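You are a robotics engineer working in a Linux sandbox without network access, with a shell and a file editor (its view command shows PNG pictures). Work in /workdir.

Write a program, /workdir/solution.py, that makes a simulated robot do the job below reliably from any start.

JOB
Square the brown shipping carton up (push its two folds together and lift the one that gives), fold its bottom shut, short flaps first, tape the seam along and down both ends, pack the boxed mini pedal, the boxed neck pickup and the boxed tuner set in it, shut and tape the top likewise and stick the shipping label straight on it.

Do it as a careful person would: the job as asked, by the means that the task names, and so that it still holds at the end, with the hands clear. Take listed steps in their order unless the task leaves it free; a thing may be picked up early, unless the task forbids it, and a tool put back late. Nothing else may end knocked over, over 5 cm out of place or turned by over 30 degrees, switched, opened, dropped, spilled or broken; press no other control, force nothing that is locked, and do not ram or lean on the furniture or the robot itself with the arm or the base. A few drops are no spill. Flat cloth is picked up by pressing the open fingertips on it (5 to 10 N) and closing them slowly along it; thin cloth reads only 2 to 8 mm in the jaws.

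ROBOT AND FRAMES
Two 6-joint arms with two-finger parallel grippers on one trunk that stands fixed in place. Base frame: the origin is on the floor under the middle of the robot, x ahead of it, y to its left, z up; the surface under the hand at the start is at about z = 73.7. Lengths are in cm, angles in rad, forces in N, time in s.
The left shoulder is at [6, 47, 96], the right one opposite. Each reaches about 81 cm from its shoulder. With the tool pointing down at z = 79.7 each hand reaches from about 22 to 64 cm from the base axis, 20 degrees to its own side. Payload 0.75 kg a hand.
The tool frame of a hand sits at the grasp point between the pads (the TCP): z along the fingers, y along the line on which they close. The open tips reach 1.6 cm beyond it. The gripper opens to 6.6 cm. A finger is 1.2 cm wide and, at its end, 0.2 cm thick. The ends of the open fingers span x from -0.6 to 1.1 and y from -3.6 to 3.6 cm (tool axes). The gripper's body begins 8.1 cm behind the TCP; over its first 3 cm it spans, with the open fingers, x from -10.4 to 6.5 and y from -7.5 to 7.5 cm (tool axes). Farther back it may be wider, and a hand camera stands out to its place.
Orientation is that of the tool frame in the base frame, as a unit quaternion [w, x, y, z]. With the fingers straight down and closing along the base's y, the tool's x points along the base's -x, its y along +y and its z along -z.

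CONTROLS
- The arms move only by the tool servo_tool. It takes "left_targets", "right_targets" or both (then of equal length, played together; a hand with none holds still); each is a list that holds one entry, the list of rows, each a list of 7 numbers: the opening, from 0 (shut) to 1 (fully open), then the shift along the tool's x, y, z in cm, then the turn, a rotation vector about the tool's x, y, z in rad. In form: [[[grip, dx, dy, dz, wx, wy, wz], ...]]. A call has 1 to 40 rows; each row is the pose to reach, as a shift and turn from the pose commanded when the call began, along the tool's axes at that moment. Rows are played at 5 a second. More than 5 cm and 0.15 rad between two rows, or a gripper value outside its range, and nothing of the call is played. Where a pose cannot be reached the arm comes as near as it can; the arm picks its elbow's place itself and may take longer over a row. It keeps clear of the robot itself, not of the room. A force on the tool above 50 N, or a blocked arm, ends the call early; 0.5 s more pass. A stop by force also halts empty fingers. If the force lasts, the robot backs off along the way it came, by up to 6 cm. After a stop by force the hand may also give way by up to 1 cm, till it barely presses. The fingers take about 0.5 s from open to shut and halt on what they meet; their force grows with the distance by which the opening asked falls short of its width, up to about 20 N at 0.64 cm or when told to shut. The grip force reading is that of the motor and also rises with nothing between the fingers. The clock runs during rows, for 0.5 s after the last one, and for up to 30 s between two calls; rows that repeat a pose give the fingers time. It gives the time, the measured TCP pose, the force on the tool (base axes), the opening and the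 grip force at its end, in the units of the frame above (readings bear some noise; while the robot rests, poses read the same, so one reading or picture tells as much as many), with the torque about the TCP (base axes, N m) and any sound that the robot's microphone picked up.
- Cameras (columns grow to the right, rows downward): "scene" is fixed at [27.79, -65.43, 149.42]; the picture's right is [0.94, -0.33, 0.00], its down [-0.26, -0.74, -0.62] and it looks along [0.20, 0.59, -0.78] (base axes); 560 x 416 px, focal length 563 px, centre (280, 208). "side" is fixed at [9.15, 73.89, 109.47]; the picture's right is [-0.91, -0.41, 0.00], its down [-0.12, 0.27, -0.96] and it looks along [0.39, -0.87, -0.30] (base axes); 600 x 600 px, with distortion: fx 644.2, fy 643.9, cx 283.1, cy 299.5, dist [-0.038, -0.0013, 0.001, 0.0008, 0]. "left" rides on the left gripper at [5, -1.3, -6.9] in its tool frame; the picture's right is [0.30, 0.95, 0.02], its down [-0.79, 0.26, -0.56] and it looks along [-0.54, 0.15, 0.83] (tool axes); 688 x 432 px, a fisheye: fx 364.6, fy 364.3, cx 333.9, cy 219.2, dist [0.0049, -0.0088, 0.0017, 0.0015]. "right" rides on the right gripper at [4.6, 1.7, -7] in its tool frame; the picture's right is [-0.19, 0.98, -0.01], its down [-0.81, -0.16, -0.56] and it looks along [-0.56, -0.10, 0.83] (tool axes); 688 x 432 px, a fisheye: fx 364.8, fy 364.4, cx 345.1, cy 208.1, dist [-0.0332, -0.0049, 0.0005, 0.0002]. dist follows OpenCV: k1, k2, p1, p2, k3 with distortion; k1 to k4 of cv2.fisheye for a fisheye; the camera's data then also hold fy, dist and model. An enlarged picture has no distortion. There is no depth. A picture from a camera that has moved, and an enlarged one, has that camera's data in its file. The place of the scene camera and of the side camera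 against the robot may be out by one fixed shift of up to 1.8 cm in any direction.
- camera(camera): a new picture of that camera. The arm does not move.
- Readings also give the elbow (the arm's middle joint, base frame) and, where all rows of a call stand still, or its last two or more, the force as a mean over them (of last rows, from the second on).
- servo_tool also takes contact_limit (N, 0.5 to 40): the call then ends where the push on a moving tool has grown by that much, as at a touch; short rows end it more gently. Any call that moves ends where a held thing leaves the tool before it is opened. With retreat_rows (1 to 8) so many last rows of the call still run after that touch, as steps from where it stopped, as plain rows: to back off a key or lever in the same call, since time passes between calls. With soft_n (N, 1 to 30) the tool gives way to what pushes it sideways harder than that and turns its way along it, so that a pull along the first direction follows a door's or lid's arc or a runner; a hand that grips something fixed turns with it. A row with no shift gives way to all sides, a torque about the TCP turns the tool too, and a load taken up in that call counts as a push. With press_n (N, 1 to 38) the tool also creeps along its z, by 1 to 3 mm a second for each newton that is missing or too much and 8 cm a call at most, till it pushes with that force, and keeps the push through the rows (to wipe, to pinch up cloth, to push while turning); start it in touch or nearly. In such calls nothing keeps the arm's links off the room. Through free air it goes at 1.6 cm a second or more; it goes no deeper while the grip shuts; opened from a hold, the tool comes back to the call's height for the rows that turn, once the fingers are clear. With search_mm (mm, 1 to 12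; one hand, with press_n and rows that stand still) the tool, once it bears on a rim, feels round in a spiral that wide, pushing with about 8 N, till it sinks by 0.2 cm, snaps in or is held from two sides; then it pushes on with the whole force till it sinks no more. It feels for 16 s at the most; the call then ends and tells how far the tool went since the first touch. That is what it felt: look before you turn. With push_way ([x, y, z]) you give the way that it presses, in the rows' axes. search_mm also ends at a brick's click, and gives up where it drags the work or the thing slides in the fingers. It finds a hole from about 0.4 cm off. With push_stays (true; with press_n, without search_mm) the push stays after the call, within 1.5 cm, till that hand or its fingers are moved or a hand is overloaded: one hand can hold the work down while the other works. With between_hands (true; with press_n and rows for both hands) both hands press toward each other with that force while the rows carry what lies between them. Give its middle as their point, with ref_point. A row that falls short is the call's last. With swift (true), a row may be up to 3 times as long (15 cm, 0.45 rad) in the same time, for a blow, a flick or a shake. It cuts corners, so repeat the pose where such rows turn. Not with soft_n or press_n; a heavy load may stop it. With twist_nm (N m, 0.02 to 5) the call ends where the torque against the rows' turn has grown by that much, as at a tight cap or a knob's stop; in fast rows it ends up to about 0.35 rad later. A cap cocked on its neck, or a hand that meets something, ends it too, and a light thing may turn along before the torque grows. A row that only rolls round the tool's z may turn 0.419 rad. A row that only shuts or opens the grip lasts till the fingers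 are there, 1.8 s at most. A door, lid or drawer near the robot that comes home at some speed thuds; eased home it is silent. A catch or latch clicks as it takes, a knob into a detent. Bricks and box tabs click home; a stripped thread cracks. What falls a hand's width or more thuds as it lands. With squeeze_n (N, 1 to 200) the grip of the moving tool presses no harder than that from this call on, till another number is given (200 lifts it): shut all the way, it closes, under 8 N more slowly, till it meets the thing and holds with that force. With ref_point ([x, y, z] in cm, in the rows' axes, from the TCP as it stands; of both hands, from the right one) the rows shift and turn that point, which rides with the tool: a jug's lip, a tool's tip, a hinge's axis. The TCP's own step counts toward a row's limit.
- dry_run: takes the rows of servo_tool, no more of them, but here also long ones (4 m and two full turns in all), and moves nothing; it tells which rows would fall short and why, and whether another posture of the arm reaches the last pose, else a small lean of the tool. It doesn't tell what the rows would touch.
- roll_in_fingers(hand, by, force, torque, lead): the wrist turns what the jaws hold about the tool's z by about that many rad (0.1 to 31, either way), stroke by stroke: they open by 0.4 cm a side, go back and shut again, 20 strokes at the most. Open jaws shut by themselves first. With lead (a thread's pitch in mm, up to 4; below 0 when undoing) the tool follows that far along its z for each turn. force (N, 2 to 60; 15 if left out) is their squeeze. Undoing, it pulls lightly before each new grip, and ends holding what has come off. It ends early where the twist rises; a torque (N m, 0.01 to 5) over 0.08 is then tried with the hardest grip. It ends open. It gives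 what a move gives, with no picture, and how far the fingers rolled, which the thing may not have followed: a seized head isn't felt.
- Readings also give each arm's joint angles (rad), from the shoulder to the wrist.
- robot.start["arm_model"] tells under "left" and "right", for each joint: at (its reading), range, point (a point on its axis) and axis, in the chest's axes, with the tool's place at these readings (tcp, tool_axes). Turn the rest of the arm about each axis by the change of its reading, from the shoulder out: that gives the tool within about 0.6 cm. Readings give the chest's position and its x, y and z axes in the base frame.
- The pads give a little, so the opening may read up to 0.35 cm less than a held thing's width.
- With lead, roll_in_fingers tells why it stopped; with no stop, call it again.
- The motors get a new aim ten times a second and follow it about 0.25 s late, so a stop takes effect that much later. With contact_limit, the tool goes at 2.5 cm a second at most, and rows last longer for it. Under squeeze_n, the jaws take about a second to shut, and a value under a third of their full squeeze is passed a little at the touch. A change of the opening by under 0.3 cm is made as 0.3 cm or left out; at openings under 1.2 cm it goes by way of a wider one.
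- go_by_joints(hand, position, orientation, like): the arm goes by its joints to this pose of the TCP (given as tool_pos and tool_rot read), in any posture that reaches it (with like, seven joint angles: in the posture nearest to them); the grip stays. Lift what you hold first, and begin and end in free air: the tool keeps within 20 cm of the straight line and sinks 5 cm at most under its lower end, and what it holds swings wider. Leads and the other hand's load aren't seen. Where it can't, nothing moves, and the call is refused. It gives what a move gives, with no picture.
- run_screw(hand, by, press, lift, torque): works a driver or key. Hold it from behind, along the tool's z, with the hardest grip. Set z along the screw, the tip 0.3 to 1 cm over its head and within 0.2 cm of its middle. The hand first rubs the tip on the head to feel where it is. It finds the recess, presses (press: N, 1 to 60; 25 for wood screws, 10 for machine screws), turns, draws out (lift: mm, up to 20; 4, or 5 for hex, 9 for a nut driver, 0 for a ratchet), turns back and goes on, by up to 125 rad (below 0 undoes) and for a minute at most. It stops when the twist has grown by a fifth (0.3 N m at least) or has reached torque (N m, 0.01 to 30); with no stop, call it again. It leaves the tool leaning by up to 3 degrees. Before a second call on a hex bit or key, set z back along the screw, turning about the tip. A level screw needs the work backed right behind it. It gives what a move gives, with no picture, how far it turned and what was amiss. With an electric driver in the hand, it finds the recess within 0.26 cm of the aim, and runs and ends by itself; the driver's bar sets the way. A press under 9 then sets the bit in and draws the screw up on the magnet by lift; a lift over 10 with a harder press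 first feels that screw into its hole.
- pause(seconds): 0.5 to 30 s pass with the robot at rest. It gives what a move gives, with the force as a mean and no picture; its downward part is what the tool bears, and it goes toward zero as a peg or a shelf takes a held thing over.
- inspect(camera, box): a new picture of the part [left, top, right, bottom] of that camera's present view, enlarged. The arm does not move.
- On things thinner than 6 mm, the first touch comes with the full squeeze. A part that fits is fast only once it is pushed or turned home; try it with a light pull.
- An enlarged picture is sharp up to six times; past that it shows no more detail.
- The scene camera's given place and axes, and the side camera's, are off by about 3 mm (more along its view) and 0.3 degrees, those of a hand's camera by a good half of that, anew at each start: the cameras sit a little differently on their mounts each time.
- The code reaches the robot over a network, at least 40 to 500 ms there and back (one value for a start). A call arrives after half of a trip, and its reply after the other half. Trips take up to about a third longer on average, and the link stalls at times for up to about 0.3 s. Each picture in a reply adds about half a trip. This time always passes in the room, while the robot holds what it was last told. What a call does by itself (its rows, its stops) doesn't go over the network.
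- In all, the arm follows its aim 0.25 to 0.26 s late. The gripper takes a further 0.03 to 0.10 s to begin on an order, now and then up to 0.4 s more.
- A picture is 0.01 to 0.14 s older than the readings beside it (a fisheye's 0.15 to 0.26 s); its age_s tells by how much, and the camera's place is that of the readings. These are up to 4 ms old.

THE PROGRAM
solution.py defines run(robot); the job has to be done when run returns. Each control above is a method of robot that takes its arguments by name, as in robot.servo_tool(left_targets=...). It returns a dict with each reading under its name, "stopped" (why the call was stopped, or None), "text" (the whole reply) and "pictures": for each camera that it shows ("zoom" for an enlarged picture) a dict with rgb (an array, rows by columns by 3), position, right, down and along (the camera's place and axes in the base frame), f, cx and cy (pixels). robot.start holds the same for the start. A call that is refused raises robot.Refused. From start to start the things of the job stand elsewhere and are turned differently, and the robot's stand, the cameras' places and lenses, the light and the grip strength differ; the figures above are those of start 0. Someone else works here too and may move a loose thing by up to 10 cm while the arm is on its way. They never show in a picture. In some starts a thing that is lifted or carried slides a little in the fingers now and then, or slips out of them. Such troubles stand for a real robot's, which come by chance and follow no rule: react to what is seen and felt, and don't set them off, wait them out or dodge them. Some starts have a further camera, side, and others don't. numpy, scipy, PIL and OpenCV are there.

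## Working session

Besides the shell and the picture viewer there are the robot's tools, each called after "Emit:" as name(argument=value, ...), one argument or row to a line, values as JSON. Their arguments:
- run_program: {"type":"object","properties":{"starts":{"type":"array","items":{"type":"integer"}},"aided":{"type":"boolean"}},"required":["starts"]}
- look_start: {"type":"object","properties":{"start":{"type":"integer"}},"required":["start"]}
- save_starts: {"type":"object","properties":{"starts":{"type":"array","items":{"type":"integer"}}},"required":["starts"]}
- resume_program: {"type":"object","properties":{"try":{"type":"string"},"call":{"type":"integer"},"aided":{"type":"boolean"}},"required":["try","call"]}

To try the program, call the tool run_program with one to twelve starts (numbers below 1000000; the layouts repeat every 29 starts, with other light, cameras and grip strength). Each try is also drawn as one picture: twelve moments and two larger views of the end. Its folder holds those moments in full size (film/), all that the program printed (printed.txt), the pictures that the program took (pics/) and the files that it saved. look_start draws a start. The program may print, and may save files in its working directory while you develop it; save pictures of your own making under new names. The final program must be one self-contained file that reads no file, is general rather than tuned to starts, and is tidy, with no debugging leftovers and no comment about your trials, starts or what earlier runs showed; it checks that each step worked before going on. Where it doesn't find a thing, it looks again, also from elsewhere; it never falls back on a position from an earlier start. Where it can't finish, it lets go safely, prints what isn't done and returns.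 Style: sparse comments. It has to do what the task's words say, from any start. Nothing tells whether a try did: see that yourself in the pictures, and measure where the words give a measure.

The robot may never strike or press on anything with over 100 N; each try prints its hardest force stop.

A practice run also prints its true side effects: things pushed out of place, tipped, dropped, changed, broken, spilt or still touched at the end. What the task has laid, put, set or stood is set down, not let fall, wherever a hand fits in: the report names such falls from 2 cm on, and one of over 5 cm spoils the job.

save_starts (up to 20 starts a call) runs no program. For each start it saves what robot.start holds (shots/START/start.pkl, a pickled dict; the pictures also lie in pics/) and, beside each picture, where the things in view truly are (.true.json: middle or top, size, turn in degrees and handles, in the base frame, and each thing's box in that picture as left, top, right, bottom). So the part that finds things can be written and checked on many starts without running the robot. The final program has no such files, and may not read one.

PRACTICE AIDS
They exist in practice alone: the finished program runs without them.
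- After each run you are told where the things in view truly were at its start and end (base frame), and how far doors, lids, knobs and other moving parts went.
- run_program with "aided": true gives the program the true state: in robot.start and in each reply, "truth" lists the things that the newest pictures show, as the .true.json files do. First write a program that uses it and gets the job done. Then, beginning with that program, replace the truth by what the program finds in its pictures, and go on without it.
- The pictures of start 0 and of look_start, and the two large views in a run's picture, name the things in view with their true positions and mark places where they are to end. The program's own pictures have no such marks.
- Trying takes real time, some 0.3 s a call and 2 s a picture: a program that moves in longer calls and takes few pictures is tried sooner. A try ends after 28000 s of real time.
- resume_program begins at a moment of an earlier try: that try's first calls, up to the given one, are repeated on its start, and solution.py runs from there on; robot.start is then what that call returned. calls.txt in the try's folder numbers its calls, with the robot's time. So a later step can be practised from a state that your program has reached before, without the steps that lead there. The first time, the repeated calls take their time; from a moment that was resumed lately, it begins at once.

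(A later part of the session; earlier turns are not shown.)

Emit:
run_program(
  starts=[408,409,410,411,412,414,415,416,418,419,420,421],
)

```text
start 408: the program ran to its end; ended at 1151 s after 558 calls; force stops 0; side effects: none; picture: runs/176_start408/film.png
truly, at the start (base frame, cm): brown shipping carton middle [42.6, -10.9, 73.9], turned -100.0 degrees; boxed mini pedal middle [33.5, 19.7, 75.9], turned -99.0 degrees; brown shipping carton inside top [38.2, -10.1, 82.6], turned -100.0 degrees; boxed neck pickup middle [50.5, 23.7, 75.6], turned 85.0 degrees; boxed tuner set middle [41.8, 20.6, 75.7], turned 70.0 degrees; shipping label middle [61.8, 20.1, 81.3], turned -74.0 degrees; brown shipping carton left bottom flap middle [34.3, -5.8, 74.6], turned to 0.0 degrees (shut 90.0, open 0.0); brown shipping carton front bottom flap middle [33.3, -9.2, 73.9], turned to 0.0 degrees (shut 90.0, open 0.0); brown shipping carton left wall middle [43.2, -7.4, 74.6], turned to 2.0 degrees (shut 90.0, open 0.0); power lead middle [42.6, 35.1, 74.0]; brown shipping carton back bottom flap middle [30.3, -25.9, 74.9], turned to 0.0 degrees (shut 90.0, open 0.0); power plug middle [52.3, 32.9, 74.3], turned -70.0 degrees; brown shipping carton right bottom flap middle [30.0, -29.4, 74.2], turned to -0.0 degrees (shut 90.0, open 0.0); brown shipping carton back wall middle [39.5, -27.6, 74.9], turned to 178.0 degrees (shut 90.0, open 0.0); brown shipping carton left top flap middle [52.0, -9.1, 74.6], turned to 0.0 degrees (shut 90.0, open 0.0); brown shipping carton front top flap middle [51.8, -12.6, 73.9], turned to 0.0 degrees (shut 90.0, open 0.0)
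truly, at the end (base frame, cm): brown shipping carton middle [38.6, -14.4, 79.0], turned 155.0 degrees; boxed mini pedal middle [43.2, -3.7, 76.2], turned 65.0 degrees; brown shipping carton inside top [42.3, -6.6, 74.5], turned 155.0 degrees; boxed neck pickup middle [39.8, -11.9, 76.3], turned 155.0 degrees; boxed tuner set middle [43.0, -4.5, 80.2], turned -115.0 degrees; shipping label middle [43.7, -2.7, 84.2], turned -115.0 degrees; brown shipping carton front top flap middle [40.4, -10.5, 84.0], turned to 90.2 degrees (shut 90.0, open 0.0); power lead middle [42.6, 35.1, 74.0]; patch lead middle [38.3, 46.3, 74.1]; patch plug middle [48.6, 42.1, 74.4], turned -95.0 degrees; brown shipping carton left top flap middle [49.0, -9.9, 83.7], turned to 90.0 degrees (shut 90.0, open 0.0); brown shipping carton right top flap middle [34.9, -3.0, 83.7], turned to 90.0 degrees (shut 90.0, open 0.0); power plug middle [52.3, 32.9, 74.3], turned -70.0 degrees; power plug middle [52.9, 37.3, 74.3], turned -96.0 degrees; red tape gun middle [48.9, -48.8, 76.7], turned 3.0 degrees; patch plug middle [47.4, 52.8, 74.4], turned -70.0 degrees
truly, parts that move: brown shipping carton left bottom flap turns from 90 (shut) to 0 (open) degrees: 0 at the start, 0 to 148.2 on the way, 89.7 at the end; brown shipping carton front bottom flap turns from 90 (shut) to 0 (open) degrees: 0 at the start, -1.1 to 90.3 on the way, 90 at the end; brown shipping carton left wall turns from 90 (shut) to 0 (open) degrees: 2 at the start, 2 to 135 on the way, 87.8 at the end; brown shipping carton back bottom flap turns from 90 (shut) to 0 (open) degrees: 0 at the start, 0 to 90.3 on the way, 90 at the end; brown shipping carton right bottom flap turns from 90 (shut) to 0 (open) degrees: -0 at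 the start, -0 to 149.7 on the way, 89.7 at the end; brown shipping carton back wall turns from 90 (shut) to 0 (open) degrees: 178 at the start, 45 to 178 on the way, 92.2 at the end; brown shipping carton left top flap turns from 90 (shut) to 0 (open) degrees: 0 at the start, 0 to 150.8 on the way, 90 at the end; brown shipping carton front top flap turns from 90 (shut) to 0 (open) degrees: 0 at the start, -2.1 to 90.3 on the way, 90.2 at the end
Setback: a finger landed on the mini pedal

start 409: the program ran to its end; ended at 1138 s after 545 calls; force stops 0; side effects: none; picture: runs/176_start409/film.png
truly, at the start (base frame, cm): brown shipping carton middle [32.7, -7.9, 74.5], turned -90.0 degrees; boxed mini pedal middle [46.7, 23.7, 76.4], turned 76.0 degrees; brown shipping carton inside top [28.2, -7.9, 83.2], turned -90.0 degrees; boxed neck pickup middle [30.2, 18.5, 76.1], turned -103.0 degrees; boxed tuner set middle [38.3, 25.1, 76.2], turned -98.0 degrees; shipping label middle [59.7, 22.0, 81.8], turned -62.0 degrees; brown shipping carton left wall middle [32.7, -4.4, 75.2], turned to 2.0 degrees (shut 90.0, open 0.0); brown shipping carton left bottom flap middle [23.7, -4.4, 75.2], turned to 0.0 degrees (shut 90.0, open 0.0); brown shipping carton front bottom flap middle [23.3, -7.9, 74.5], turned to 0.0 degrees (shut 90.0, open 0.0); brown shipping carton left top flap middle [41.7, -4.4, 75.2], turned to 0.0 degrees (shut 90.0, open 0.0); brown shipping carton front top flap middle [42.1, -7.9, 74.5], turned to 0.0 degrees (shut 90.0, open 0.0); brown shipping carton back wall middle [32.6, -24.9, 75.5], turned to 178.0 degrees (shut 90.0, open 0.0); brown shipping carton back bottom flap middle [23.2, -24.9, 75.5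], turned to 0.0 degrees (shut 90.0, open 0.0); brown shipping carton back top flap middle [42.0, -24.9, 75.5], turned to 0.0 degrees (shut 90.0, open 0.0); power lead middle [36.9, 37.1, 74.6]; power plug middle [46.7, 33.1, 74.9], turned -116.0 degrees
truly, at the end (base frame, cm): brown shipping carton middle [38.5, -15.0, 79.5], turned 156.0 degrees; boxed mini pedal middle [42.8, -4.2, 76.8], turned 66.0 degrees; brown shipping carton inside top [42.0, -7.1, 75.1], turned 156.0 degrees; boxed neck pickup middle [39.9, -12.6, 76.8], turned -24.0 degrees; boxed tuner set middle [42.7, -4.9, 80.8], turned 66.0 degrees; shipping label middle [43.3, -3.3, 84.8], turned -115.0 degrees; power lead middle [36.9, 37.1, 74.6]; brown shipping carton front top flap middle [40.2, -11.1, 84.6], turned to 90.2 degrees (shut 90.0, open 0.0); red tape gun middle [43.6, -46.5, 77.2], turned 63.0 degrees; patch lead middle [33.2, 46.6, 74.7]; power plug middle [46.7, 33.1, 74.9], turned -116.0 degrees; power plug middle [47.1, 40.7, 74.9], turned -71.0 degrees; patch plug middle [43.7, 48.7, 75.0], turned -68.0 degrees; patch plug middle [41.8, 51.3, 75.0], turned -77.0 degrees; brown shipping carton left top flap middle [48.8, -10.3, 84.2], turned to 90.0 degrees (shut 90.0, open 0.0); brown shipping carton right top flap middle [34.6, -3.6, 84.2], turned to 90.0 degrees (shut 90.0, open 0.0)
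truly, parts that move: brown shipping carton left wall turns from 90 (shut) to 0 (open) degrees: 2 at the start, 2 to 135 on the way, 87.8 at the end; brown shipping carton left bottom flap turns from 90 (shut) to 0 (open) degrees: 0 at the start, 0 to 149.9 on the way, 89.7 at the end; brown shipping carton front bottom flap turns from 90 (shut) to 0 (open) degrees: 0 at the start, 0 to 90.3 on the way, 90 at the end; brown shipping carton left top flap turns from 90 (shut) to 0 (open) degrees: 0 at the start, 0 to 150.2 on the way, 90 at the end; brown shipping carton front top flap turns from 90 (shut) to 0 (open) degrees: 0 at the start, -1 to 90.3 on the way, 90.2 at the end; brown shipping carton back wall turns from 90 (shut) to 0 (open) degrees: 178 at the start, 45 to 178 on the way, 92.2 at the end; brown shipping carton back bottom flap turns from 90 (shut) to 0 (open) degrees: 0 at the start, 0 to 90.3 on the way, 90 at the end; brown shipping carton back top flap turns from 90 (shut) to 0 (open) degrees: 0 at the start, -0.7 to 90.3 on the way, 90.3 at the end

start 410: the program ran to its end; ended at 1362 s after 585 calls; force stops 0; side effects: none; picture: runs/176_start410/film.png
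truly, at the start (base frame, cm): brown shipping carton middle [40.7, -17.7, 73.3], turned -92.0 degrees; boxed mini pedal middle [40.5, 7.2, 75.2], turned 84.0 degrees; brown shipping carton inside top [36.3, -17.6, 82.0], turned -92.0 degrees; boxed neck pickup middle [48.1, 7.7, 74.9], turned 80.0 degrees; boxed tuner set middle [31.6, 3.6, 75.0], turned -103.0 degrees; shipping label middle [59.3, 8.2, 80.6], turned -78.0 degrees; brown shipping carton left bottom flap middle [31.9, -13.9, 74.0], turned to 0.0 degrees (shut 90.0, open 0.0); brown shipping carton front bottom flap middle [31.4, -17.4, 73.3], turned to 0.0 degrees (shut 90.0, open 0.0); brown shipping carton left wall middle [40.9, -14.2, 74.0], turned to 2.0 degrees (shut 90.0, open 0.0); brown shipping carton back bottom flap middle [30.7, -34.4, 74.3], turned to 0.0 degrees (shut 90.0, open 0.0); brown shipping carton left top flap middle [49.9, -14.6, 74.0], turned to 0.0 degrees (shut 90.0, open 0.0); brown shipping carton front top flap middle [50.1, -18.1, 73.3], turned to 0.0 degrees (shut 90.0, open 0.0); brown shipping carton back wall middle [40.1, -34.7, 74.3], turned to 178.0 degrees (shut 90.0, open 0.0); power lead middle [42.2, 26.2, 73.4]; brown shipping carton right bottom flap middle [31.0, -37.9, 73.6], turned to -0.0 degrees (shut 90.0, open 0.0); brown shipping carton right wall middle [40.0, -38.2, 73.6], turned to 2.0 degrees (shut 90.0, open 0.0)
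truly, at the end (base frame, cm): brown shipping carton middle [37.9, -14.2, 78.3], turned 155.0 degrees; boxed mini pedal middle [42.7, -3.4, 75.6], turned 65.0 degrees; brown shipping carton inside top [41.7, -6.4, 73.9], turned 155.0 degrees; boxed neck pickup middle [38.9, -11.6, 75.6], turned 155.0 degrees; boxed tuner set middle [42.3, -4.2, 79.6], turned -114.0 degrees; shipping label middle [43.1, -2.6, 83.6], turned -116.0 degrees; brown shipping carton front top flap middle [39.8, -10.3, 83.4], turned to 90.2 degrees (shut 90.0, open 0.0); power lead middle [42.2, 26.2, 73.4]; patch lead middle [39.0, 45.8, 73.5]; patch plug middle [47.1, 39.2, 73.8], turned -117.0 degrees; brown shipping carton left top flap middle [48.4, -9.7, 83.0], turned to 90.0 degrees (shut 90.0, open 0.0); patch plug middle [49.4, 43.9, 73.8], turned -114.0 degrees; power plug middle [46.8, 46.7, 73.7], turned -91.0 degrees; power plug middle [51.6, 32.2, 73.7], turned -78.0 degrees; brown shipping carton right top flap middle [34.3, -2.7, 83.0], turned to 90.0 degrees (shut 90.0, open 0.0); power plug middle [52.4, 25.8, 73.7], turned -70.0 degrees
truly, parts that move: brown shipping carton left bottom flap turns from 90 (shut) to 0 (open) degrees: 0 at the start, 0 to 150 on the way, 89.7 at the end; brown shipping carton front bottom flap turns from 90 (shut) to 0 (open) degrees: 0 at the start, -1.2 to 90.3 on the way, 90 at the end; brown shipping carton left wall turns from 90 (shut) to 0 (open) degrees: 2 at the start, 2 to 135 on the way, 87.8 at the end; brown shipping carton back bottom flap turns from 90 (shut) to 0 (open) degrees: 0 at the start, 0 to 90.3 on the way, 90 at the end; brown shipping carton left top flap turns from 90 (shut) to 0 (open) degrees: 0 at the start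, 0 to 148 on the way, 90 at the end; brown shipping carton front top flap turns from 90 (shut) to 0 (open) degrees: 0 at the start, -1.3 to 90.3 on the way, 90.2 at the end; brown shipping carton back wall turns from 90 (shut) to 0 (open) degrees: 178 at the start, 45 to 178 on the way, 92.2 at the end; brown shipping carton right bottom flap turns from 90 (shut) to 0 (open) degrees: -0 at the start, -0 to 147.6 on the way, 89.7 at the end

start 411: the program ran to its end; ended at 1126 s after 560 calls; force stops 0; side effects: none; picture: runs/176_start411/film.png
truly, at the start (base frame, cm): brown shipping carton middle [44.2, -4.5, 73.7], turned -84.0 degrees; boxed mini pedal middle [27.8, 12.7, 75.6], turned 100.0 degrees; brown shipping carton inside top [39.8, -5.0, 82.3], turned -84.0 degrees; boxed neck pickup middle [36.8, 19.0, 75.3], turned -87.0 degrees; boxed tuner set middle [44.1, 14.5, 75.4], turned -96.0 degrees; shipping label middle [58.5, 21.7, 81.0], turned -84.0 degrees; power lead middle [34.5, 37.5, 74.1]; power plug middle [39.0, 40.0, 74.0], turned -103.0 degrees; brown shipping carton left bottom flap middle [34.9, -2.0, 74.3], turned to 0.0 degrees (shut 90.0, open 0.0); brown shipping carton front bottom flap middle [34.9, -5.5, 73.7], turned to 0.0 degrees (shut 90.0, open 0.0); power plug middle [46.0, 42.2, 74.1], turned -85.0 degrees; label feeder middle [61.1, 22.0, 77.2], turned -84.0 degrees; patch plug middle [37.6, 45.0, 74.1], turned -132.0 degrees; brown shipping carton left wall middle [43.8, -1.0, 74.3], turned to 2.0 degrees (shut 90.0, open 0.0); brown shipping carton back bottom flap middle [36.7, -22.4, 74.6], turned to 0.0 degrees (shut 90.0, open 0.0); brown shipping carton left top flap middle [52.8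, 0.0, 74.3], turned to 0.0 degrees (shut 90.0, open 0.0)
truly, at the end (base frame, cm): brown shipping carton middle [38.3, -14.7, 78.7], turned 156.0 degrees; boxed mini pedal middle [42.8, -4.0, 75.9], turned 65.0 degrees; brown shipping carton inside top [41.8, -6.8, 74.3], turned 156.0 degrees; boxed neck pickup middle [39.4, -12.1, 76.0], turned -24.0 degrees; boxed tuner set middle [42.8, -5.0, 79.9], turned 65.0 degrees; shipping label middle [43.4, -2.9, 84.0], turned -114.0 degrees; power lead middle [34.5, 37.5, 74.1]; brown shipping carton front top flap middle [40.0, -10.7, 83.8], turned to 90.2 degrees (shut 90.0, open 0.0); patch plug middle [37.6, 45.0, 74.1], turned -132.0 degrees; power plug middle [46.0, 42.2, 74.1], turned -85.0 degrees; brown shipping carton left top flap middle [48.7, -10.0, 83.4], turned to 90.0 degrees (shut 90.0, open 0.0); patch plug middle [42.6, 51.9, 74.1], turned -122.0 degrees; brown shipping carton right top flap middle [34.4, -3.2, 83.4], turned to 90.0 degrees (shut 90.0, open 0.0); brown shipping carton back top flap middle [43.1, -2.5, 83.8], turned to 90.3 degrees (shut 90.0, open 0.0); red tape gun middle [54.5, -45.5, 76.4], turned 32.0 degrees; brown shipping carton front bottom flap middle [40.0, -10.7, 73.7], turned to 90.0 degrees (shut 90.0, open 0.0)
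truly, parts that move: brown shipping carton left bottom flap turns from 90 (shut) to 0 (open) degrees: 0 at the start, 0 to 149.3 on the way, 89.7 at the end; brown shipping carton front bottom flap turns from 90 (shut) to 0 (open) degrees: 0 at the start, 0 to 90.3 on the way, 90 at the end; brown shipping carton left wall turns from 90 (shut) to 0 (open) degrees: 2 at the start, 2 to 135 on the way, 87.8 at the end; brown shipping carton back bottom flap turns from 90 (shut) to 0 (open) degrees: 0 at the start, 0 to 90.3 on the way, 90 at the end; brown shipping carton left top flap turns from 90 (shut) to 0 (open) degrees: 0 at the start, 0 to 149.3 on the way, 90 at the end; brown shipping carton right bottom flap turns from 90 (shut) to 0 (open) degrees: -0 at the start, -0 to 148.5 on the way, 89.7 at the end; brown shipping carton back wall turns from 90 (shut) to 0 (open) degrees: 178 at the start, 45 to 178 on the way, 92.2 at the end; brown shipping carton back top flap turns from 90 (shut) to 0 (open) degrees: 0 at the start, -0.8 to 90.3 on the way, 90.3 at the end

start 412: the program ran to its end; ended at 1174 s after 582 calls; force stops 0; side effects: none; picture: runs/176_start412/film.png
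truly, at the start (base frame, cm): brown shipping carton middle [43.5, -14.8, 73.3], turned -95.0 degrees; boxed mini pedal middle [52.1, 8.9, 75.2], turned -95.0 degrees; brown shipping carton inside top [39.0, -14.5, 81.9], turned -95.0 degrees; boxed neck pickup middle [43.3, 10.1, 74.9], turned -87.0 degrees; boxed tuner set middle [34.6, 19.1, 75.0], turned 65.0 degrees; shipping label middle [62.4, 8.2, 80.6], turned -95.0 degrees; brown shipping carton left bottom flap middle [34.8, -10.6, 74.0], turned to 0.0 degrees (shut 90.0, open 0.0); brown shipping carton front bottom flap middle [34.1, -14.1, 73.3], turned to 0.0 degrees (shut 90.0, open 0.0); power lead middle [39.3, 28.9, 73.4]; power plug middle [49.0, 26.8, 73.6], turned -94.0 degrees; brown shipping carton left wall middle [43.8, -11.3, 74.0], turned to 2.0 degrees (shut 90.0, open 0.0); brown shipping carton back bottom flap middle [32.7, -31.0, 74.3], turned to 0.0 degrees (shut 90.0, open 0.0); power plug middle [49.6, 28.9, 73.6], turned -90.0 degrees; patch lead middle [40.4, 38.8, 73.5]; brown shipping carton right bottom flap middle [32.8, -34.5, 73.6], turned to -0.0 degrees (shut 90.0, open 0.0); brown shipping carton back wall middle [42.1, -31.7, 74.3], turned to 178.0 degrees (shut 90.0, open 0.0)
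truly, at the end (base frame, cm): brown shipping carton middle [38.1, -13.9, 78.3], turned 155.0 degrees; boxed mini pedal middle [42.7, -3.1, 75.5], turned -115.0 degrees; brown shipping carton inside top [41.7, -6.0, 73.9], turned 155.0 degrees; boxed neck pickup middle [39.0, -11.2, 75.6], turned -25.0 degrees; boxed tuner set middle [42.6, -3.9, 79.5], turned -115.0 degrees; shipping label middle [43.3, -2.2, 83.6], turned -116.0 degrees; brown shipping carton front top flap middle [39.9, -9.9, 83.4], turned to 90.2 degrees (shut 90.0, open 0.0); power lead middle [39.3, 28.9, 73.4]; patch lead middle [40.4, 38.8, 73.5]; power plug middle [49.6, 28.9, 73.6], turned -90.0 degrees; power plug middle [49.0, 26.8, 73.6], turned -94.0 degrees; brown shipping carton left top flap middle [48.5, -9.3, 83.0], turned to 90.0 degrees (shut 90.0, open 0.0); patch plug middle [52.1, 36.9, 73.8], turned -83.0 degrees; brown shipping carton right top flap middle [34.4, -2.4, 83.0], turned to 90.0 degrees (shut 90.0, open 0.0); red tape gun middle [41.7, -57.4, 76.0], turned 23.0 degrees; brown shipping carton back top flap middle [43.0, -1.8, 83.4], turned to 90.3 degrees (shut 90.0, open 0.0)
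truly, parts that move: brown shipping carton left bottom flap turns from 90 (shut) to 0 (open) degrees: 0 at the start, 0 to 149.2 on the way, 89.7 at the end; brown shipping carton front bottom flap turns from 90 (shut) to 0 (open) degrees: 0 at the start, -0.6 to 90.3 on the way, 90 at the end; brown shipping carton left wall turns from 90 (shut) to 0 (open) degrees: 2 at the start, 2 to 135 on the way, 87.8 at the end; brown shipping carton back bottom flap turns from 90 (shut) to 0 (open) degrees: 0 at the start, 0 to 90.3 on the way, 90 at the end; brown shipping carton right bottom flap turns from 90 (shut) to 0 (open) degrees: -0 at the start, -0 to 148.7 on the way, 89.7 at the end; brown shipping carton back wall turns from 90 (shut) to 0 (open) degrees: 178 at the start, 45 to 178 on the way, 92.2 at the end; brown shipping carton right wall turns from 90 (shut) to 0 (open) degrees: 2 at the start, 2 to 135 on the way, 87.8 at the end; brown shipping carton left top flap turns from 90 (shut) to 0 (open) degrees: 0 at the start, 0 to 149.5 on the way, 90 at the end

start 414: the program ran to its end; ended at 1225 s after 526 calls; force stops 0; side effects: none; picture: runs/176_start414/film.png
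truly, at the start (base frame, cm): brown shipping carton middle [47.6, -3.3, 74.4], turned -81.0 degrees; boxed mini pedal middle [52.1, 23.1, 76.3], turned 90.0 degrees; brown shipping carton inside top [43.2, -4.0, 83.1], turned -81.0 degrees; boxed neck pickup middle [34.0, 18.8, 76.0], turned 83.0 degrees; boxed tuner set middle [42.0, 21.9, 76.1], turned -90.0 degrees; shipping label middle [61.6, 31.5, 81.7], turned -68.0 degrees; brown shipping carton left bottom flap middle [38.1, -1.2, 75.1], turned to 0.0 degrees (shut 90.0, open 0.0); brown shipping carton front bottom flap middle [38.3, -4.8, 74.4], turned to 0.0 degrees (shut 90.0, open 0.0); brown shipping carton left wall middle [47.0, 0.2, 75.1], turned to 2.0 degrees (shut 90.0, open 0.0); brown shipping carton back bottom flap middle [41.0, -21.5, 75.4], turned to 0.0 degrees (shut 90.0, open 0.0); power plug middle [45.5, 38.4, 74.8], turned -68.0 degrees; power lead middle [39.8, 41.4, 74.5]; brown shipping carton right bottom flap middle [42.0, -24.9, 74.7], turned to -0.0 degrees (shut 90.0, open 0.0); brown shipping carton back wall middle [50.3, -20.0, 75.4], turned to 178.0 degrees (shut 90.0, open 0.0); label feeder middle [64.0, 32.5, 78.0], turned -68.0 degrees; brown shipping carton left top flap middle [55.9, 1.6, 75.1], turned to 0.0 degrees (shut 90.0, open 0.0)
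truly, at the end (base frame, cm): brown shipping carton middle [38.2, -14.5, 79.4], turned 153.0 degrees; boxed mini pedal middle [43.4, -4.0, 76.7], turned 63.0 degrees; brown shipping carton inside top [42.2, -6.8, 75.0], turned 153.0 degrees; boxed neck pickup middle [39.2, -11.9, 76.7], turned 153.0 degrees; boxed tuner set middle [43.1, -4.6, 80.7], turned 62.0 degrees; shipping label middle [43.8, -3.0, 84.7], turned -117.0 degrees; brown shipping carton front top flap middle [40.2, -10.6, 84.5], turned to 90.2 degrees (shut 90.0, open 0.0); power lead middle [39.8, 41.4, 74.5]; power plug middle [45.5, 38.4, 74.8], turned -68.0 degrees; brown shipping carton left top flap middle [48.9, -10.4, 84.1], turned to 90.0 degrees (shut 90.0, open 0.0); brown shipping carton right top flap middle [35.0, -2.8, 84.1], turned to 90.0 degrees (shut 90.0, open 0.0); patch plug middle [43.2, 53.8, 74.9], turned -99.0 degrees; patch lead middle [32.9, 57.3, 74.6]; brown shipping carton back top flap middle [43.7, -2.6, 84.5], turned to 90.3 degrees (shut 90.0, open 0.0); brown shipping carton front bottom flap middle [40.2, -10.6, 74.4], turned to 90.0 degrees (shut 90.0, open 0.0); power plug middle [52.2, 48.1, 74.8], turned -67.0 degrees
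truly, parts that move: brown shipping carton left bottom flap turns from 90 (shut) to 0 (open) degrees: 0 at the start, 0 to 150 on the way, 89.7 at the end; brown shipping carton front bottom flap turns from 90 (shut) to 0 (open) degrees: 0 at the start, -0.2 to 90.3 on the way, 90 at the end; brown shipping carton left wall turns from 90 (shut) to 0 (open) degrees: 2 at the start, 2 to 135 on the way, 87.8 at the end; brown shipping carton back bottom flap turns from 90 (shut) to 0 (open) degrees: 0 at the start, 0 to 90.3 on the way, 90 at the end; brown shipping carton right bottom flap turns from 90 (shut) to 0 (open) degrees: -0 at the start, -0.1 to 147.8 on the way, 89.7 at the end; brown shipping carton back wall turns from 90 (shut) to 0 (open) degrees: 178 at the start, 45 to 178 on the way, 92.2 at the end; brown shipping carton left top flap turns from 90 (shut) to 0 (open) degrees: 0 at the start, 0 to 148.4 on the way, 90 at the end; brown shipping carton right wall turns from 90 (shut) to 0 (open) degrees: 2 at the start, 2 to 135 on the way, 87.8 at the end

start 415: the program ran to its end; ended at 1232 s after 571 calls; force stops 0; side effects: none; picture: runs/176_start415/film.png
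truly, at the start (base frame, cm): brown shipping carton middle [43.3, -12.0, 74.6], turned -93.0 degrees; boxed mini pedal middle [49.6, 19.8, 76.5], turned -105.0 degrees; brown shipping carton inside top [38.9, -11.8, 83.3], turned -93.0 degrees; boxed neck pickup middle [33.3, 21.6, 76.2], turned 2.0 degrees; boxed tuner set middle [33.4, 6.3, 76.3], turned -88.0 degrees; shipping label middle [61.5, 11.6, 81.9], turned -93.0 degrees; brown shipping carton left bottom flap middle [34.5, -8.1, 75.3], turned to 0.0 degrees (shut 90.0, open 0.0); brown shipping carton front bottom flap middle [33.9, -11.6, 74.6], turned to 0.0 degrees (shut 90.0, open 0.0); brown shipping carton left wall middle [43.5, -8.5, 75.3], turned to 2.0 degrees (shut 90.0, open 0.0); brown shipping carton back bottom flap middle [33.1, -28.6, 75.6], turned to 0.0 degrees (shut 90.0, open 0.0); brown shipping carton back wall middle [42.5, -29.0, 75.6], turned to 178.0 degrees (shut 90.0, open 0.0); brown shipping carton left top flap middle [52.5, -9.0, 75.3], turned to 0.0 degrees (shut 90.0, open 0.0); brown shipping carton right bottom flap middle [33.3, -32.1, 74.9], turned to -0.0 degrees (shut 90.0, open 0.0); brown shipping carton front top flap middle [52.7, -12.5, 74.6], turned to 0.0 degrees (shut 90.0, open 0.0); brown shipping carton right wall middle [42.3, -32.5, 74.9], turned to 2.0 degrees (shut 90.0, open 0.0); brown shipping carton back top flap middle [51.9, -29.5, 75.6], turned to 0.0 degrees (shut 90.0, open 0.0)
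truly, at the end (base frame, cm): brown shipping carton middle [38.5, -14.7, 79.7], turned 155.0 degrees; boxed mini pedal middle [43.3, -4.0, 76.9], turned 65.0 degrees; brown shipping carton inside top [42.2, -6.8, 75.2], turned 155.0 degrees; boxed neck pickup middle [39.8, -12.2, 76.9], turned 155.0 degrees; boxed tuner set middle [43.0, -4.9, 80.9], turned 65.0 degrees; shipping label middle [43.6, -3.2, 84.9], turned -114.0 degrees; power lead middle [36.0, 33.5, 74.7]; brown shipping carton front top flap middle [40.3, -10.8, 84.7], turned to 90.2 degrees (shut 90.0, open 0.0); power plug middle [45.9, 33.7, 75.0], turned -65.0 degrees; power plug middle [45.6, 37.6, 75.0], turned -101.0 degrees; patch plug middle [42.2, 45.1, 75.1], turned -168.0 degrees; brown shipping carton left top flap middle [48.9, -10.1, 84.3], turned to 90.0 degrees (shut 90.0, open 0.0); brown shipping carton right top flap middle [34.8, -3.2, 84.3], turned to 90.0 degrees (shut 90.0, open 0.0); patch plug middle [49.9, 47.7, 75.1], turned -155.0 degrees; brown shipping carton back top flap middle [43.4, -2.6, 84.7], turned to 90.3 degrees (shut 90.0, open 0.0); red tape gun middle [44.2, -57.0, 77.3], turned 0.0 degrees
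truly, parts that move: brown shipping carton left bottom flap turns from 90 (shut) to 0 (open) degrees: 0 at the start, 0 to 149.9 on the way, 89.7 at the end; brown shipping carton front bottom flap turns from 90 (shut) to 0 (open) degrees: 0 at the start, -0.9 to 90.3 on the way, 90 at the end; brown shipping carton left wall turns from 90 (shut) to 0 (open) degrees: 2 at the start, 2 to 135 on the way, 87.8 at the end; brown shipping carton back bottom flap turns from 90 (shut) to 0 (open) degrees: 0 at the start, 0 to 90.3 on the way, 90 at the end; brown shipping carton back wall turns from 90 (shut) to 0 (open) degrees: 178 at the start, 45 to 178 on the way, 92.2 at the end; brown shipping carton left top flap turns from 90 (shut) to 0 (open) degrees: 0 at the start, 0 to 149.4 on the way, 90 at the end; brown shipping carton right bottom flap turns from 90 (shut) to 0 (open) degrees: -0 at the start, -0 to 148.3 on the way, 89.7 at the end; brown shipping carton front top flap turns from 90 (shut) to 0 (open) degrees: 0 at the start, -1.4 to 90.3 on the way, 90.2 at the end
Setback: a thing slipped out of the fingers

start 416: the program ran to its end; ended at 1319 s after 589 calls; force stops 0; side effects: none; picture: runs/176_start416/film.png
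truly, at the start (base frame, cm): brown shipping carton middle [46.4, -7.3, 74.9], turned -100.0 degrees; boxed mini pedal middle [39.8, 25.4, 76.8], turned -89.0 degrees; brown shipping carton inside top [42.0, -6.5, 83.6], turned -100.0 degrees; boxed neck pickup middle [41.9, 10.1, 76.5], turned -179.0 degrees; boxed tuner set middle [28.4, 6.4, 76.6], turned -16.0 degrees; shipping label middle [55.7, 15.3, 82.3], turned -115.0 degrees; brown shipping carton front bottom flap middle [37.2, -5.6, 74.9], turned to 0.0 degrees (shut 90.0, open 0.0); brown shipping carton left bottom flap middle [38.2, -2.2, 75.6], turned to 0.0 degrees (shut 90.0, open 0.0); brown shipping carton left wall middle [47.0, -3.8, 75.6], turned to 2.0 degrees (shut 90.0, open 0.0); brown shipping carton back bottom flap middle [34.1, -22.3, 75.9], turned to 0.0 degrees (shut 90.0, open 0.0); brown shipping carton back wall middle [43.3, -24.0, 75.9], turned to 178.0 degrees (shut 90.0, open 0.0); brown shipping carton right bottom flap middle [33.8, -25.8, 75.2], turned to -0.0 degrees (shut 90.0, open 0.0); brown shipping carton left top flap middle [55.9, -5.5, 75.6], turned to 0.0 degrees (shut 90.0, open 0.0); brown shipping carton front top flap middle [55.6, -9.0, 74.9], turned to 0.0 degrees (shut 90.0, open 0.0); power lead middle [32.9, 38.5, 75.0]; brown shipping carton back top flap middle [52.5, -25.7, 75.9], turned to 0.0 degrees (shut 90.0, open 0.0)
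truly, at the end (base frame, cm): brown shipping carton middle [37.9, -13.6, 80.0], turned 156.0 degrees; boxed mini pedal middle [42.6, -3.0, 77.2], turned 66.0 degrees; brown shipping carton inside top [41.4, -5.7, 75.5], turned 156.0 degrees; boxed neck pickup middle [38.6, -10.9, 77.3], turned 156.0 degrees; boxed tuner set middle [42.3, -3.7, 81.2], turned 65.0 degrees; shipping label middle [42.8, -1.9, 85.2], turned -114.0 degrees; red tape gun middle [36.4, -41.2, 77.6], turned -45.0 degrees; power lead middle [32.9, 38.5, 75.0]; brown shipping carton front top flap middle [39.6, -9.6, 85.0], turned to 90.2 degrees (shut 90.0, open 0.0); power plug middle [41.3, 40.6, 75.3], turned -120.0 degrees; patch lead middle [34.6, 46.6, 75.1]; power plug middle [44.0, 37.7, 75.3], turned -90.0 degrees; patch plug middle [44.9, 47.2, 75.4], turned -67.0 degrees; brown shipping carton left top flap middle [48.2, -8.9, 84.7], turned to 90.0 degrees (shut 90.0, open 0.0); patch plug middle [43.2, 52.8, 75.4], turned -70.0 degrees; brown shipping carton right top flap middle [34.0, -2.2, 84.7], turned to 90.0 degrees (shut 90.0, open 0.0)
truly, parts that move: brown shipping carton front bottom flap turns from 90 (shut) to 0 (open) degrees: 0 at the start, -1.9 to 90.3 on the way, 90 at the end; brown shipping carton left bottom flap turns from 90 (shut) to 0 (open) degrees: 0 at the start, 0 to 148.7 on the way, 89.7 at the end; brown shipping carton left wall turns from 90 (shut) to 0 (open) degrees: 2 at the start, 2 to 135 on the way, 87.8 at the end; brown shipping carton back bottom flap turns from 90 (shut) to 0 (open) degrees: 0 at the start, 0 to 90.3 on the way, 90 at the end; brown shipping carton back wall turns from 90 (shut) to 0 (open) degrees: 178 at the start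, 45 to 178 on the way, 92.2 at the end; brown shipping carton right bottom flap turns from 90 (shut) to 0 (open) degrees: -0 at the start, -0 to 148.7 on the way, 89.7 at the end; brown shipping carton left top flap turns from 90 (shut) to 0 (open) degrees: 0 at the start, 0 to 149.3 on the way, 90 at the end; brown shipping carton front top flap turns from 90 (shut) to 0 (open) degrees: 0 at the start, -1.5 to 90.3 on the way, 90.2 at the end
Setback: the mini pedal is not where it was

start 418: the program ran to its end; ended at 1122 s after 547 calls; force stops 0; side effects: none; picture: runs/176_start418/film.png
truly, at the start (base frame, cm): brown shipping carton middle [48.5, -3.3, 74.3], turned -96.0 degrees; boxed mini pedal middle [38.9, 28.7, 76.3], turned 55.0 degrees; brown shipping carton inside top [44.1, -2.8, 83.0], turned -96.0 degrees; boxed neck pickup middle [33.6, 14.9, 76.0], turned 15.0 degrees; boxed tuner set middle [55.0, 18.5, 76.1], turned -62.0 degrees; shipping label middle [68.0, 16.0, 81.7], turned -67.0 degrees; power plug middle [49.7, 34.3, 74.7], turned -129.0 degrees; power lead middle [42.0, 42.9, 74.4]; brown shipping carton back bottom flap middle [37.4, -19.2, 75.3], turned to 0.0 degrees (shut 90.0, open 0.0); brown shipping carton right bottom flap middle [37.4, -22.7, 74.6], turned to -0.0 degrees (shut 90.0, open 0.0); power plug middle [53.0, 46.8, 74.7], turned -82.0 degrees; brown shipping carton front bottom flap middle [39.2, -2.3, 74.3], turned to 0.0 degrees (shut 90.0, open 0.0); patch plug middle [45.2, 49.2, 74.8], turned -144.0 degrees; brown shipping carton left bottom flap middle [40.0, 1.2, 75.0], turned to 0.0 degrees (shut 90.0, open 0.0); brown shipping carton back wall middle [46.8, -20.2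, 75.3], turned to 178.0 degrees (shut 90.0, open 0.0); brown shipping carton left wall middle [48.9, 0.2, 75.0], turned to 2.0 degrees (shut 90.0, open 0.0)
truly, at the end (base frame, cm): brown shipping carton middle [38.1, -14.2, 79.4], turned 150.0 degrees; boxed mini pedal middle [43.5, -3.8, 76.6], turned -120.0 degrees; brown shipping carton inside top [42.4, -6.6, 74.9], turned 150.0 degrees; boxed neck pickup middle [39.0, -11.5, 76.7], turned -30.0 degrees; boxed tuner set middle [43.4, -4.4, 80.6], turned 60.0 degrees; shipping label middle [44.2, -3.0, 84.7], turned -120.0 degrees; red tape gun middle [40.6, -38.3, 77.1], turned -13.0 degrees; brown shipping carton front top flap middle [40.2, -10.4, 84.5], turned to 90.2 degrees (shut 90.0, open 0.0); power lead middle [42.0, 42.9, 74.4]; power plug middle [49.7, 34.3, 74.7], turned -129.0 degrees; brown shipping carton left top flap middle [48.8, -10.5, 84.1], turned to 90.0 degrees (shut 90.0, open 0.0); patch plug middle [45.2, 49.2, 74.8], turned -144.0 degrees; brown shipping carton right top flap middle [35.3, -2.4, 84.1], turned to 90.0 degrees (shut 90.0, open 0.0); brown shipping carton back top flap middle [44.0, -2.5, 84.5], turned to 90.3 degrees (shut 90.0, open 0.0); power plug middle [53.0, 46.8, 74.7], turned -82.0 degrees; brown shipping carton front bottom flap middle [40.2, -10.4, 74.3], turned to 90.0 degrees (shut 90.0, open 0.0)
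truly, parts that move: brown shipping carton back bottom flap turns from 90 (shut) to 0 (open) degrees: 0 at the start, 0 to 90.3 on the way, 90 at the end; brown shipping carton right bottom flap turns from 90 (shut) to 0 (open) degrees: -0 at the start, -0 to 148.3 on the way, 89.7 at the end; brown shipping carton front bottom flap turns from 90 (shut) to 0 (open) degrees: 0 at the start, -0.8 to 90.3 on the way, 90 at the end; brown shipping carton left bottom flap turns from 90 (shut) to 0 (open) degrees: 0 at the start, 0 to 149.6 on the way, 89.7 at the end; brown shipping carton back wall turns from 90 (shut) to 0 (open) degrees: 178 at the start, 45 to 178 on the way, 92.2 at the end; brown shipping carton left wall turns from 90 (shut) to 0 (open) degrees: 2 at the start, 2 to 135 on the way, 87.8 at the end; brown shipping carton back top flap turns from 90 (shut) to 0 (open) degrees: 0 at the start, -0.9 to 90.3 on the way, 90.3 at the end; brown shipping carton right top flap turns from 90 (shut) to 0 (open) degrees: -0 at the start, -1.6 to 149.2 on the way, 90 at the end
Setback: the neck pickup is not where it was

start 419: the program ran to its end; ended at 1148 s after 562 calls; force stops 0; side effects: none; picture: runs/176_start419/film.png
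truly, at the start (base frame, cm): boxed mini pedal middle [39.4, 9.1, 77.0], turned -75.0 degrees; brown shipping carton inside top [40.2, -10.8, 83.8], turned -96.0 degrees; boxed neck pickup middle [54.0, 15.7, 76.7], turned -101.0 degrees; boxed tuner set middle [46.0, 20.5, 76.8], turned -104.0 degrees; shipping label middle [67.2, 19.6, 82.5], turned -118.0 degrees; brown shipping carton left bottom flap middle [36.0, -6.8, 75.8], turned to 0.0 degrees (shut 90.0, open 0.0); brown shipping carton front bottom flap middle [35.3, -10.3, 75.1], turned to 0.0 degrees (shut 90.0, open 0.0); brown shipping carton left wall middle [45.0, -7.8, 75.8], turned to 2.0 degrees (shut 90.0, open 0.0); brown shipping carton back bottom flap middle [33.4, -27.2, 76.1], turned to 0.0 degrees (shut 90.0, open 0.0); brown shipping carton back wall middle [42.8, -28.2, 76.1], turned to 178.0 degrees (shut 90.0, open 0.0); brown shipping carton right bottom flap middle [33.5, -30.7, 75.4], turned to -0.0 degrees (shut 90.0, open 0.0); brown shipping carton left top flap middle [53.9, -8.7, 75.8], turned to 0.0 degrees (shut 90.0, open 0.0); brown shipping carton front top flap middle [53.9, -12.3, 75.1], turned to 0.0 degrees (shut 90.0, open 0.0); brown shipping carton right wall middle [42.4, -31.7, 75.4], turned to 2.0 degrees (shut 90.0, open 0.0); brown shipping carton back top flap middle [52.1, -29.2, 76.1], turned to 0.0 degrees (shut 90.0, open 0.0); brown shipping carton right top flap middle [51.3, -32.6, 75.4], turned to -0.0 degrees (shut 90.0, open 0.0)
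truly, at the end (base frame, cm): brown shipping carton middle [38.4, -14.8, 80.2], turned 155.0 degrees; boxed mini pedal middle [43.3, -4.2, 77.4], turned -115.0 degrees; brown shipping carton inside top [42.1, -7.0, 75.7], turned 155.0 degrees; boxed neck pickup middle [39.5, -12.2, 77.4], turned -25.0 degrees; boxed tuner set middle [43.0, -5.0, 81.4], turned 64.0 degrees; shipping label middle [43.7, -3.3, 85.5], turned -114.0 degrees; brown shipping carton front top flap middle [40.3, -10.9, 85.2], turned to 90.2 degrees (shut 90.0, open 0.0); power lead middle [41.5, 37.6, 75.2]; power plug middle [50.2, 33.5, 75.5], turned -95.0 degrees; brown shipping carton left top flap middle [48.9, -10.3, 84.9], turned to 90.0 degrees (shut 90.0, open 0.0); patch lead middle [45.8, 47.0, 75.3]; brown shipping carton right top flap middle [34.8, -3.4, 84.9], turned to 90.0 degrees (shut 90.0, open 0.0); power plug middle [52.5, 36.8, 75.5], turned -108.0 degrees; red tape gun middle [51.8, -51.5, 77.8], turned 65.0 degrees; patch plug middle [54.4, 39.6, 75.6], turned -115.0 degrees; brown shipping carton back top flap middle [43.4, -2.8, 85.2], turned to 90.3 degrees (shut 90.0, open 0.0)
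truly, parts that move: brown shipping carton left bottom flap turns from 90 (shut) to 0 (open) degrees: 0 at the start, 0 to 149.6 on the way, 89.7 at the end; brown shipping carton front bottom flap turns from 90 (shut) to 0 (open) degrees: 0 at the start, -0.7 to 90.3 on the way, 90 at the end; brown shipping carton left wall turns from 90 (shut) to 0 (open) degrees: 2 at the start, 2 to 135 on the way, 87.8 at the end; brown shipping carton back bottom flap turns from 90 (shut) to 0 (open) degrees: 0 at the start, 0 to 90.3 on the way, 90 at the end; brown shipping carton back wall turns from 90 (shut) to 0 (open) degrees: 178 at the start, 45 to 178 on the way, 92.2 at the end; brown shipping carton right bottom flap turns from 90 (shut) to 0 (open) degrees: -0 at the start, -0 to 148.6 on the way, 89.7 at the end; brown shipping carton left top flap turns from 90 (shut) to 0 (open) degrees: 0 at the start, 0 to 148.8 on the way, 90 at the end; brown shipping carton front top flap turns from 90 (shut) to 0 (open) degrees: 0 at the start, -2 to 90.3 on the way, 90.2 at the end

start 420: the program ran to its end; ended at 1232 s after 562 calls; force stops 0; side effects: none; picture: runs/176_start420/film.png
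truly, at the start (base frame, cm): brown shipping carton middle [44.8, -11.0, 74.2], turned -71.0 degrees; boxed mini pedal middle [30.3, 27.1, 76.1], turned 102.0 degrees; brown shipping carton inside top [40.6, -12.4, 82.8], turned -71.0 degrees; boxed neck pickup middle [41.3, 17.6, 75.8], turned -89.0 degrees; boxed tuner set middle [31.8, 7.5, 75.9], turned -101.0 degrees; shipping label middle [51.9, 20.9, 81.5], turned -85.0 degrees; label feeder middle [54.5, 21.2, 77.7], turned -85.0 degrees; brown shipping carton left bottom flap middle [35.2, -10.5, 74.9], turned to 0.0 degrees (shut 90.0, open 0.0); brown shipping carton front bottom flap middle [35.9, -14.0, 74.2], turned to 0.0 degrees (shut 90.0, open 0.0); power plug middle [40.1, 38.8, 74.6], turned -131.0 degrees; brown shipping carton left wall middle [43.7, -7.7, 74.9], turned to 2.0 degrees (shut 90.0, open 0.0); power lead middle [34.5, 40.9, 74.3]; power plug middle [46.5, 41.2, 74.6], turned -94.0 degrees; patch plug middle [41.4, 43.9, 74.7], turned -98.0 degrees; brown shipping carton back bottom flap middle [41.3, -30.1, 75.2], turned to 0.0 degrees (shut 90.0, open 0.0); brown shipping carton left top flap middle [52.2, -4.8, 74.9], turned to 0.0 degrees (shut 90.0, open 0.0)
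truly, at the end (base frame, cm): brown shipping carton middle [37.8, -13.2, 79.2], turned 156.0 degrees; boxed mini pedal middle [42.3, -2.6, 76.4], turned 66.0 degrees; brown shipping carton inside top [41.4, -5.3, 74.8], turned 156.0 degrees; boxed neck pickup middle [38.6, -10.5, 76.5], turned 156.0 degrees; boxed tuner set middle [42.0, -3.0, 80.4], turned 67.0 degrees; shipping label middle [42.7, -1.3, 84.6], turned -113.0 degrees; power lead middle [34.5, 40.9, 74.3]; brown shipping carton front top flap middle [39.6, -9.3, 84.3], turned to 90.2 degrees (shut 90.0, open 0.0); patch plug middle [41.4, 43.9, 74.7], turned -98.0 degrees; patch lead middle [30.9, 48.6, 74.4]; power plug middle [46.5, 41.2, 74.6], turned -94.0 degrees; brown shipping carton left top flap middle [48.2, -8.5, 83.9], turned to 90.0 degrees (shut 90.0, open 0.0); brown shipping carton right top flap middle [33.9, -1.8, 83.9], turned to 90.0 degrees (shut 90.0, open 0.0); patch plug middle [39.5, 56.6, 74.7], turned -62.0 degrees; label feeder middle [54.5, 21.2, 77.7], turned -85.0 degrees; red tape gun middle [51.5, -47.0, 76.9], turned -19.0 degrees
truly, parts that move: brown shipping carton left bottom flap turns from 90 (shut) to 0 (open) degrees: 0 at the start, 0 to 148.2 on the way, 89.7 at the end; brown shipping carton front bottom flap turns from 90 (shut) to 0 (open) degrees: 0 at the start, -1.5 to 90.3 on the way, 90 at the end; brown shipping carton left wall turns from 90 (shut) to 0 (open) degrees: 2 at the start, 2 to 135 on the way, 87.8 at the end; brown shipping carton back bottom flap turns from 90 (shut) to 0 (open) degrees: 0 at the start, 0 to 90.3 on the way, 90 at the end; brown shipping carton left top flap turns from 90 (shut) to 0 (open) degrees: 0 at the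 start, 0 to 149.3 on the way, 90 at the end; brown shipping carton right bottom flap turns from 90 (shut) to 0 (open) degrees: -0 at the start, -0 to 148.4 on the way, 89.7 at the end; brown shipping carton back wall turns from 90 (shut) to 0 (open) degrees: 178 at the start, 45 to 178 on the way, 92.2 at the end; brown shipping carton front top flap turns from 90 (shut) to 0 (open) degrees: 0 at the start, -2 to 90.3 on the way, 90.2 at the end

start 421: the program ran to its end; ended at 1158 s after 556 calls; force stops 0; side effects: none; picture: runs/176_start421/film.png
truly, at the start (base frame, cm): brown shipping carton middle [48.0, -5.9, 73.6], turned -98.0 degrees; boxed mini pedal middle [53.3, 27.6, 75.5], turned 84.0 degrees; brown shipping carton inside top [43.6, -5.3, 82.2], turned -98.0 degrees; boxed neck pickup middle [32.4, 19.8, 75.2], turned 92.0 degrees; boxed tuner set middle [43.4, 14.3, 75.3], turned 107.0 degrees; shipping label middle [64.9, 21.4, 80.9], turned -107.0 degrees; brown shipping carton front bottom flap middle [38.7, -4.5, 73.6], turned to 0.0 degrees (shut 90.0, open 0.0); brown shipping carton left bottom flap middle [39.6, -1.1, 74.3], turned to 0.0 degrees (shut 90.0, open 0.0); brown shipping carton left wall middle [48.5, -2.4, 74.3], turned to 2.0 degrees (shut 90.0, open 0.0); brown shipping carton back bottom flap middle [36.2, -21.4, 74.5], turned to 0.0 degrees (shut 90.0, open 0.0); power plug middle [48.8, 33.8, 73.9], turned -69.0 degrees; power lead middle [38.6, 37.6, 73.7]; brown shipping carton right bottom flap middle [36.1, -24.9, 73.9], turned to -0.0 degrees (shut 90.0, open 0.0); brown shipping carton back wall middle [45.5, -22.7, 74.5], turned to 178.0 degrees (shut 90.0, open 0.0); power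 plug middle [48.0, 44.6, 73.9], turned -71.0 degrees; brown shipping carton right wall middle [45.0, -26.2, 73.9], turned to 2.0 degrees (shut 90.0, open 0.0)
truly, at the end (base frame, cm): brown shipping carton middle [38.1, -13.6, 78.6], turned 156.0 degrees; boxed mini pedal middle [42.2, -2.9, 75.8], turned -114.0 degrees; brown shipping carton inside top [41.6, -5.7, 74.2], turned 156.0 degrees; boxed neck pickup middle [38.7, -10.8, 75.9], turned -24.0 degrees; boxed tuner set middle [42.5, -3.5, 79.8], turned 66.0 degrees; shipping label middle [43.1, -1.8, 83.9], turned -115.0 degrees; power lead middle [38.6, 37.6, 73.7]; brown shipping carton front top flap middle [39.8, -9.7, 83.7], turned to 90.2 degrees (shut 90.0, open 0.0); red tape gun middle [43.6, -46.8, 76.3], turned 8.0 degrees; power plug middle [48.8, 33.8, 73.9], turned -69.0 degrees; power plug middle [48.0, 44.6, 73.9], turned -71.0 degrees; brown shipping carton left top flap middle [48.5, -9.0, 83.3], turned to 90.0 degrees (shut 90.0, open 0.0); brown shipping carton right top flap middle [34.3, -2.2, 83.3], turned to 90.0 degrees (shut 90.0, open 0.0); patch plug middle [49.0, 51.2, 74.1], turned -132.0 degrees; brown shipping carton back top flap middle [42.9, -1.5, 83.7], turned to 90.3 degrees (shut 90.0, open 0.0); brown shipping carton front bottom flap middle [39.8, -9.7, 73.6], turned to 90.0 degrees (shut 90.0, open 0.0)
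truly, parts that move: brown shipping carton front bottom flap turns from 90 (shut) to 0 (open) degrees: 0 at the start, -1.2 to 90.3 on the way, 90 at the end; brown shipping carton left bottom flap turns from 90 (shut) to 0 (open) degrees: 0 at the start, 0 to 149.5 on the way, 89.7 at the end; brown shipping carton left wall turns from 90 (shut) to 0 (open) degrees: 2 at the start, 2 to 135 on the way, 87.8 at the end; brown shipping carton back bottom flap turns from 90 (shut) to 0 (open) degrees: 0 at the start, 0 to 90.3 on the way, 90 at the end; brown shipping carton right bottom flap turns from 90 (shut) to 0 (open) degrees: -0 at the start, -0 to 149.1 on the way, 89.7 at the end; brown shipping carton back wall turns from 90 (shut) to 0 (open) degrees: 178 at the start, 45 to 178 on the way, 92.2 at the end; brown shipping carton right wall turns from 90 (shut) to 0 (open) degrees: 2 at the start, 2 to 135 on the way, 87.8 at the end; brown shipping carton back top flap turns from 90 (shut) to 0 (open) degrees: 0 at the start, -1.5 to 90.3 on the way, 90.3 at the end
```

```bash
cd /workdir && python3 dev/verify.py 174 && cp m.png m1.png && python3 dev/verify.py 176; cmp solution.py old/solution_174.py && echo same; grep -nE "open\(|pickle|truth|import " solution.py; grep -n "#" solution.py | grep -v -- "-----"; grep -n "print(" solution.py; head -20 solution.py; for r in 174_start231 176_start415; do grep -n -i "left the tool\|stopped" runs/$r/calls.txt | head -3; done
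```

```text
runs/174_start231 1 1
runs/174_start233 1 1
runs/176_start408 1 1
runs/176_start409 1 1
runs/176_start410 1 1
runs/176_start411 1 1
runs/176_start412 1 1
runs/176_start414 1 1
runs/176_start415 1 1
runs/176_start416 1 1
runs/176_start418 1 1
runs/176_start419 1 1
runs/176_start420 1 1
runs/176_start421 1 1
same
2:from collections import namedtuple
3:from copy import copy
4:from itertools import product
6:import cv2
7:import numpy as np
8:from scipy.ndimage import map_coordinates
9:from scipy.optimize import least_squares, minimize
10:from scipy.spatial.transform import Rotation
1086:HANGING = Rz(-PI / 2) @ Ry(PI / 2 + 0.17)  # canted, so that a push on the roller keeps the handle against the hand
1124:                print("Setback:", reason)
1991:        print(f"Gave up, because {trouble}. Not done:", ", ".join(name for name, _ in steps))
1996:            print("The hands may not be clear:", trouble)
"""Erects, tapes, packs, seals and labels a shipping carton. Lengths in cm, angles in rad, forces in N."""
from collections import namedtuple
from copy import copy
from itertools import product

import cv2
import numpy as np
from scipy.ndimage import map_coordinates
from scipy.optimize import least_squares, minimize
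from scipy.spatial.transform import Rotation

PI = np.pi
rad = np.radians


def vec(*values):
    return np.array(values, float)


def norm(v):
```

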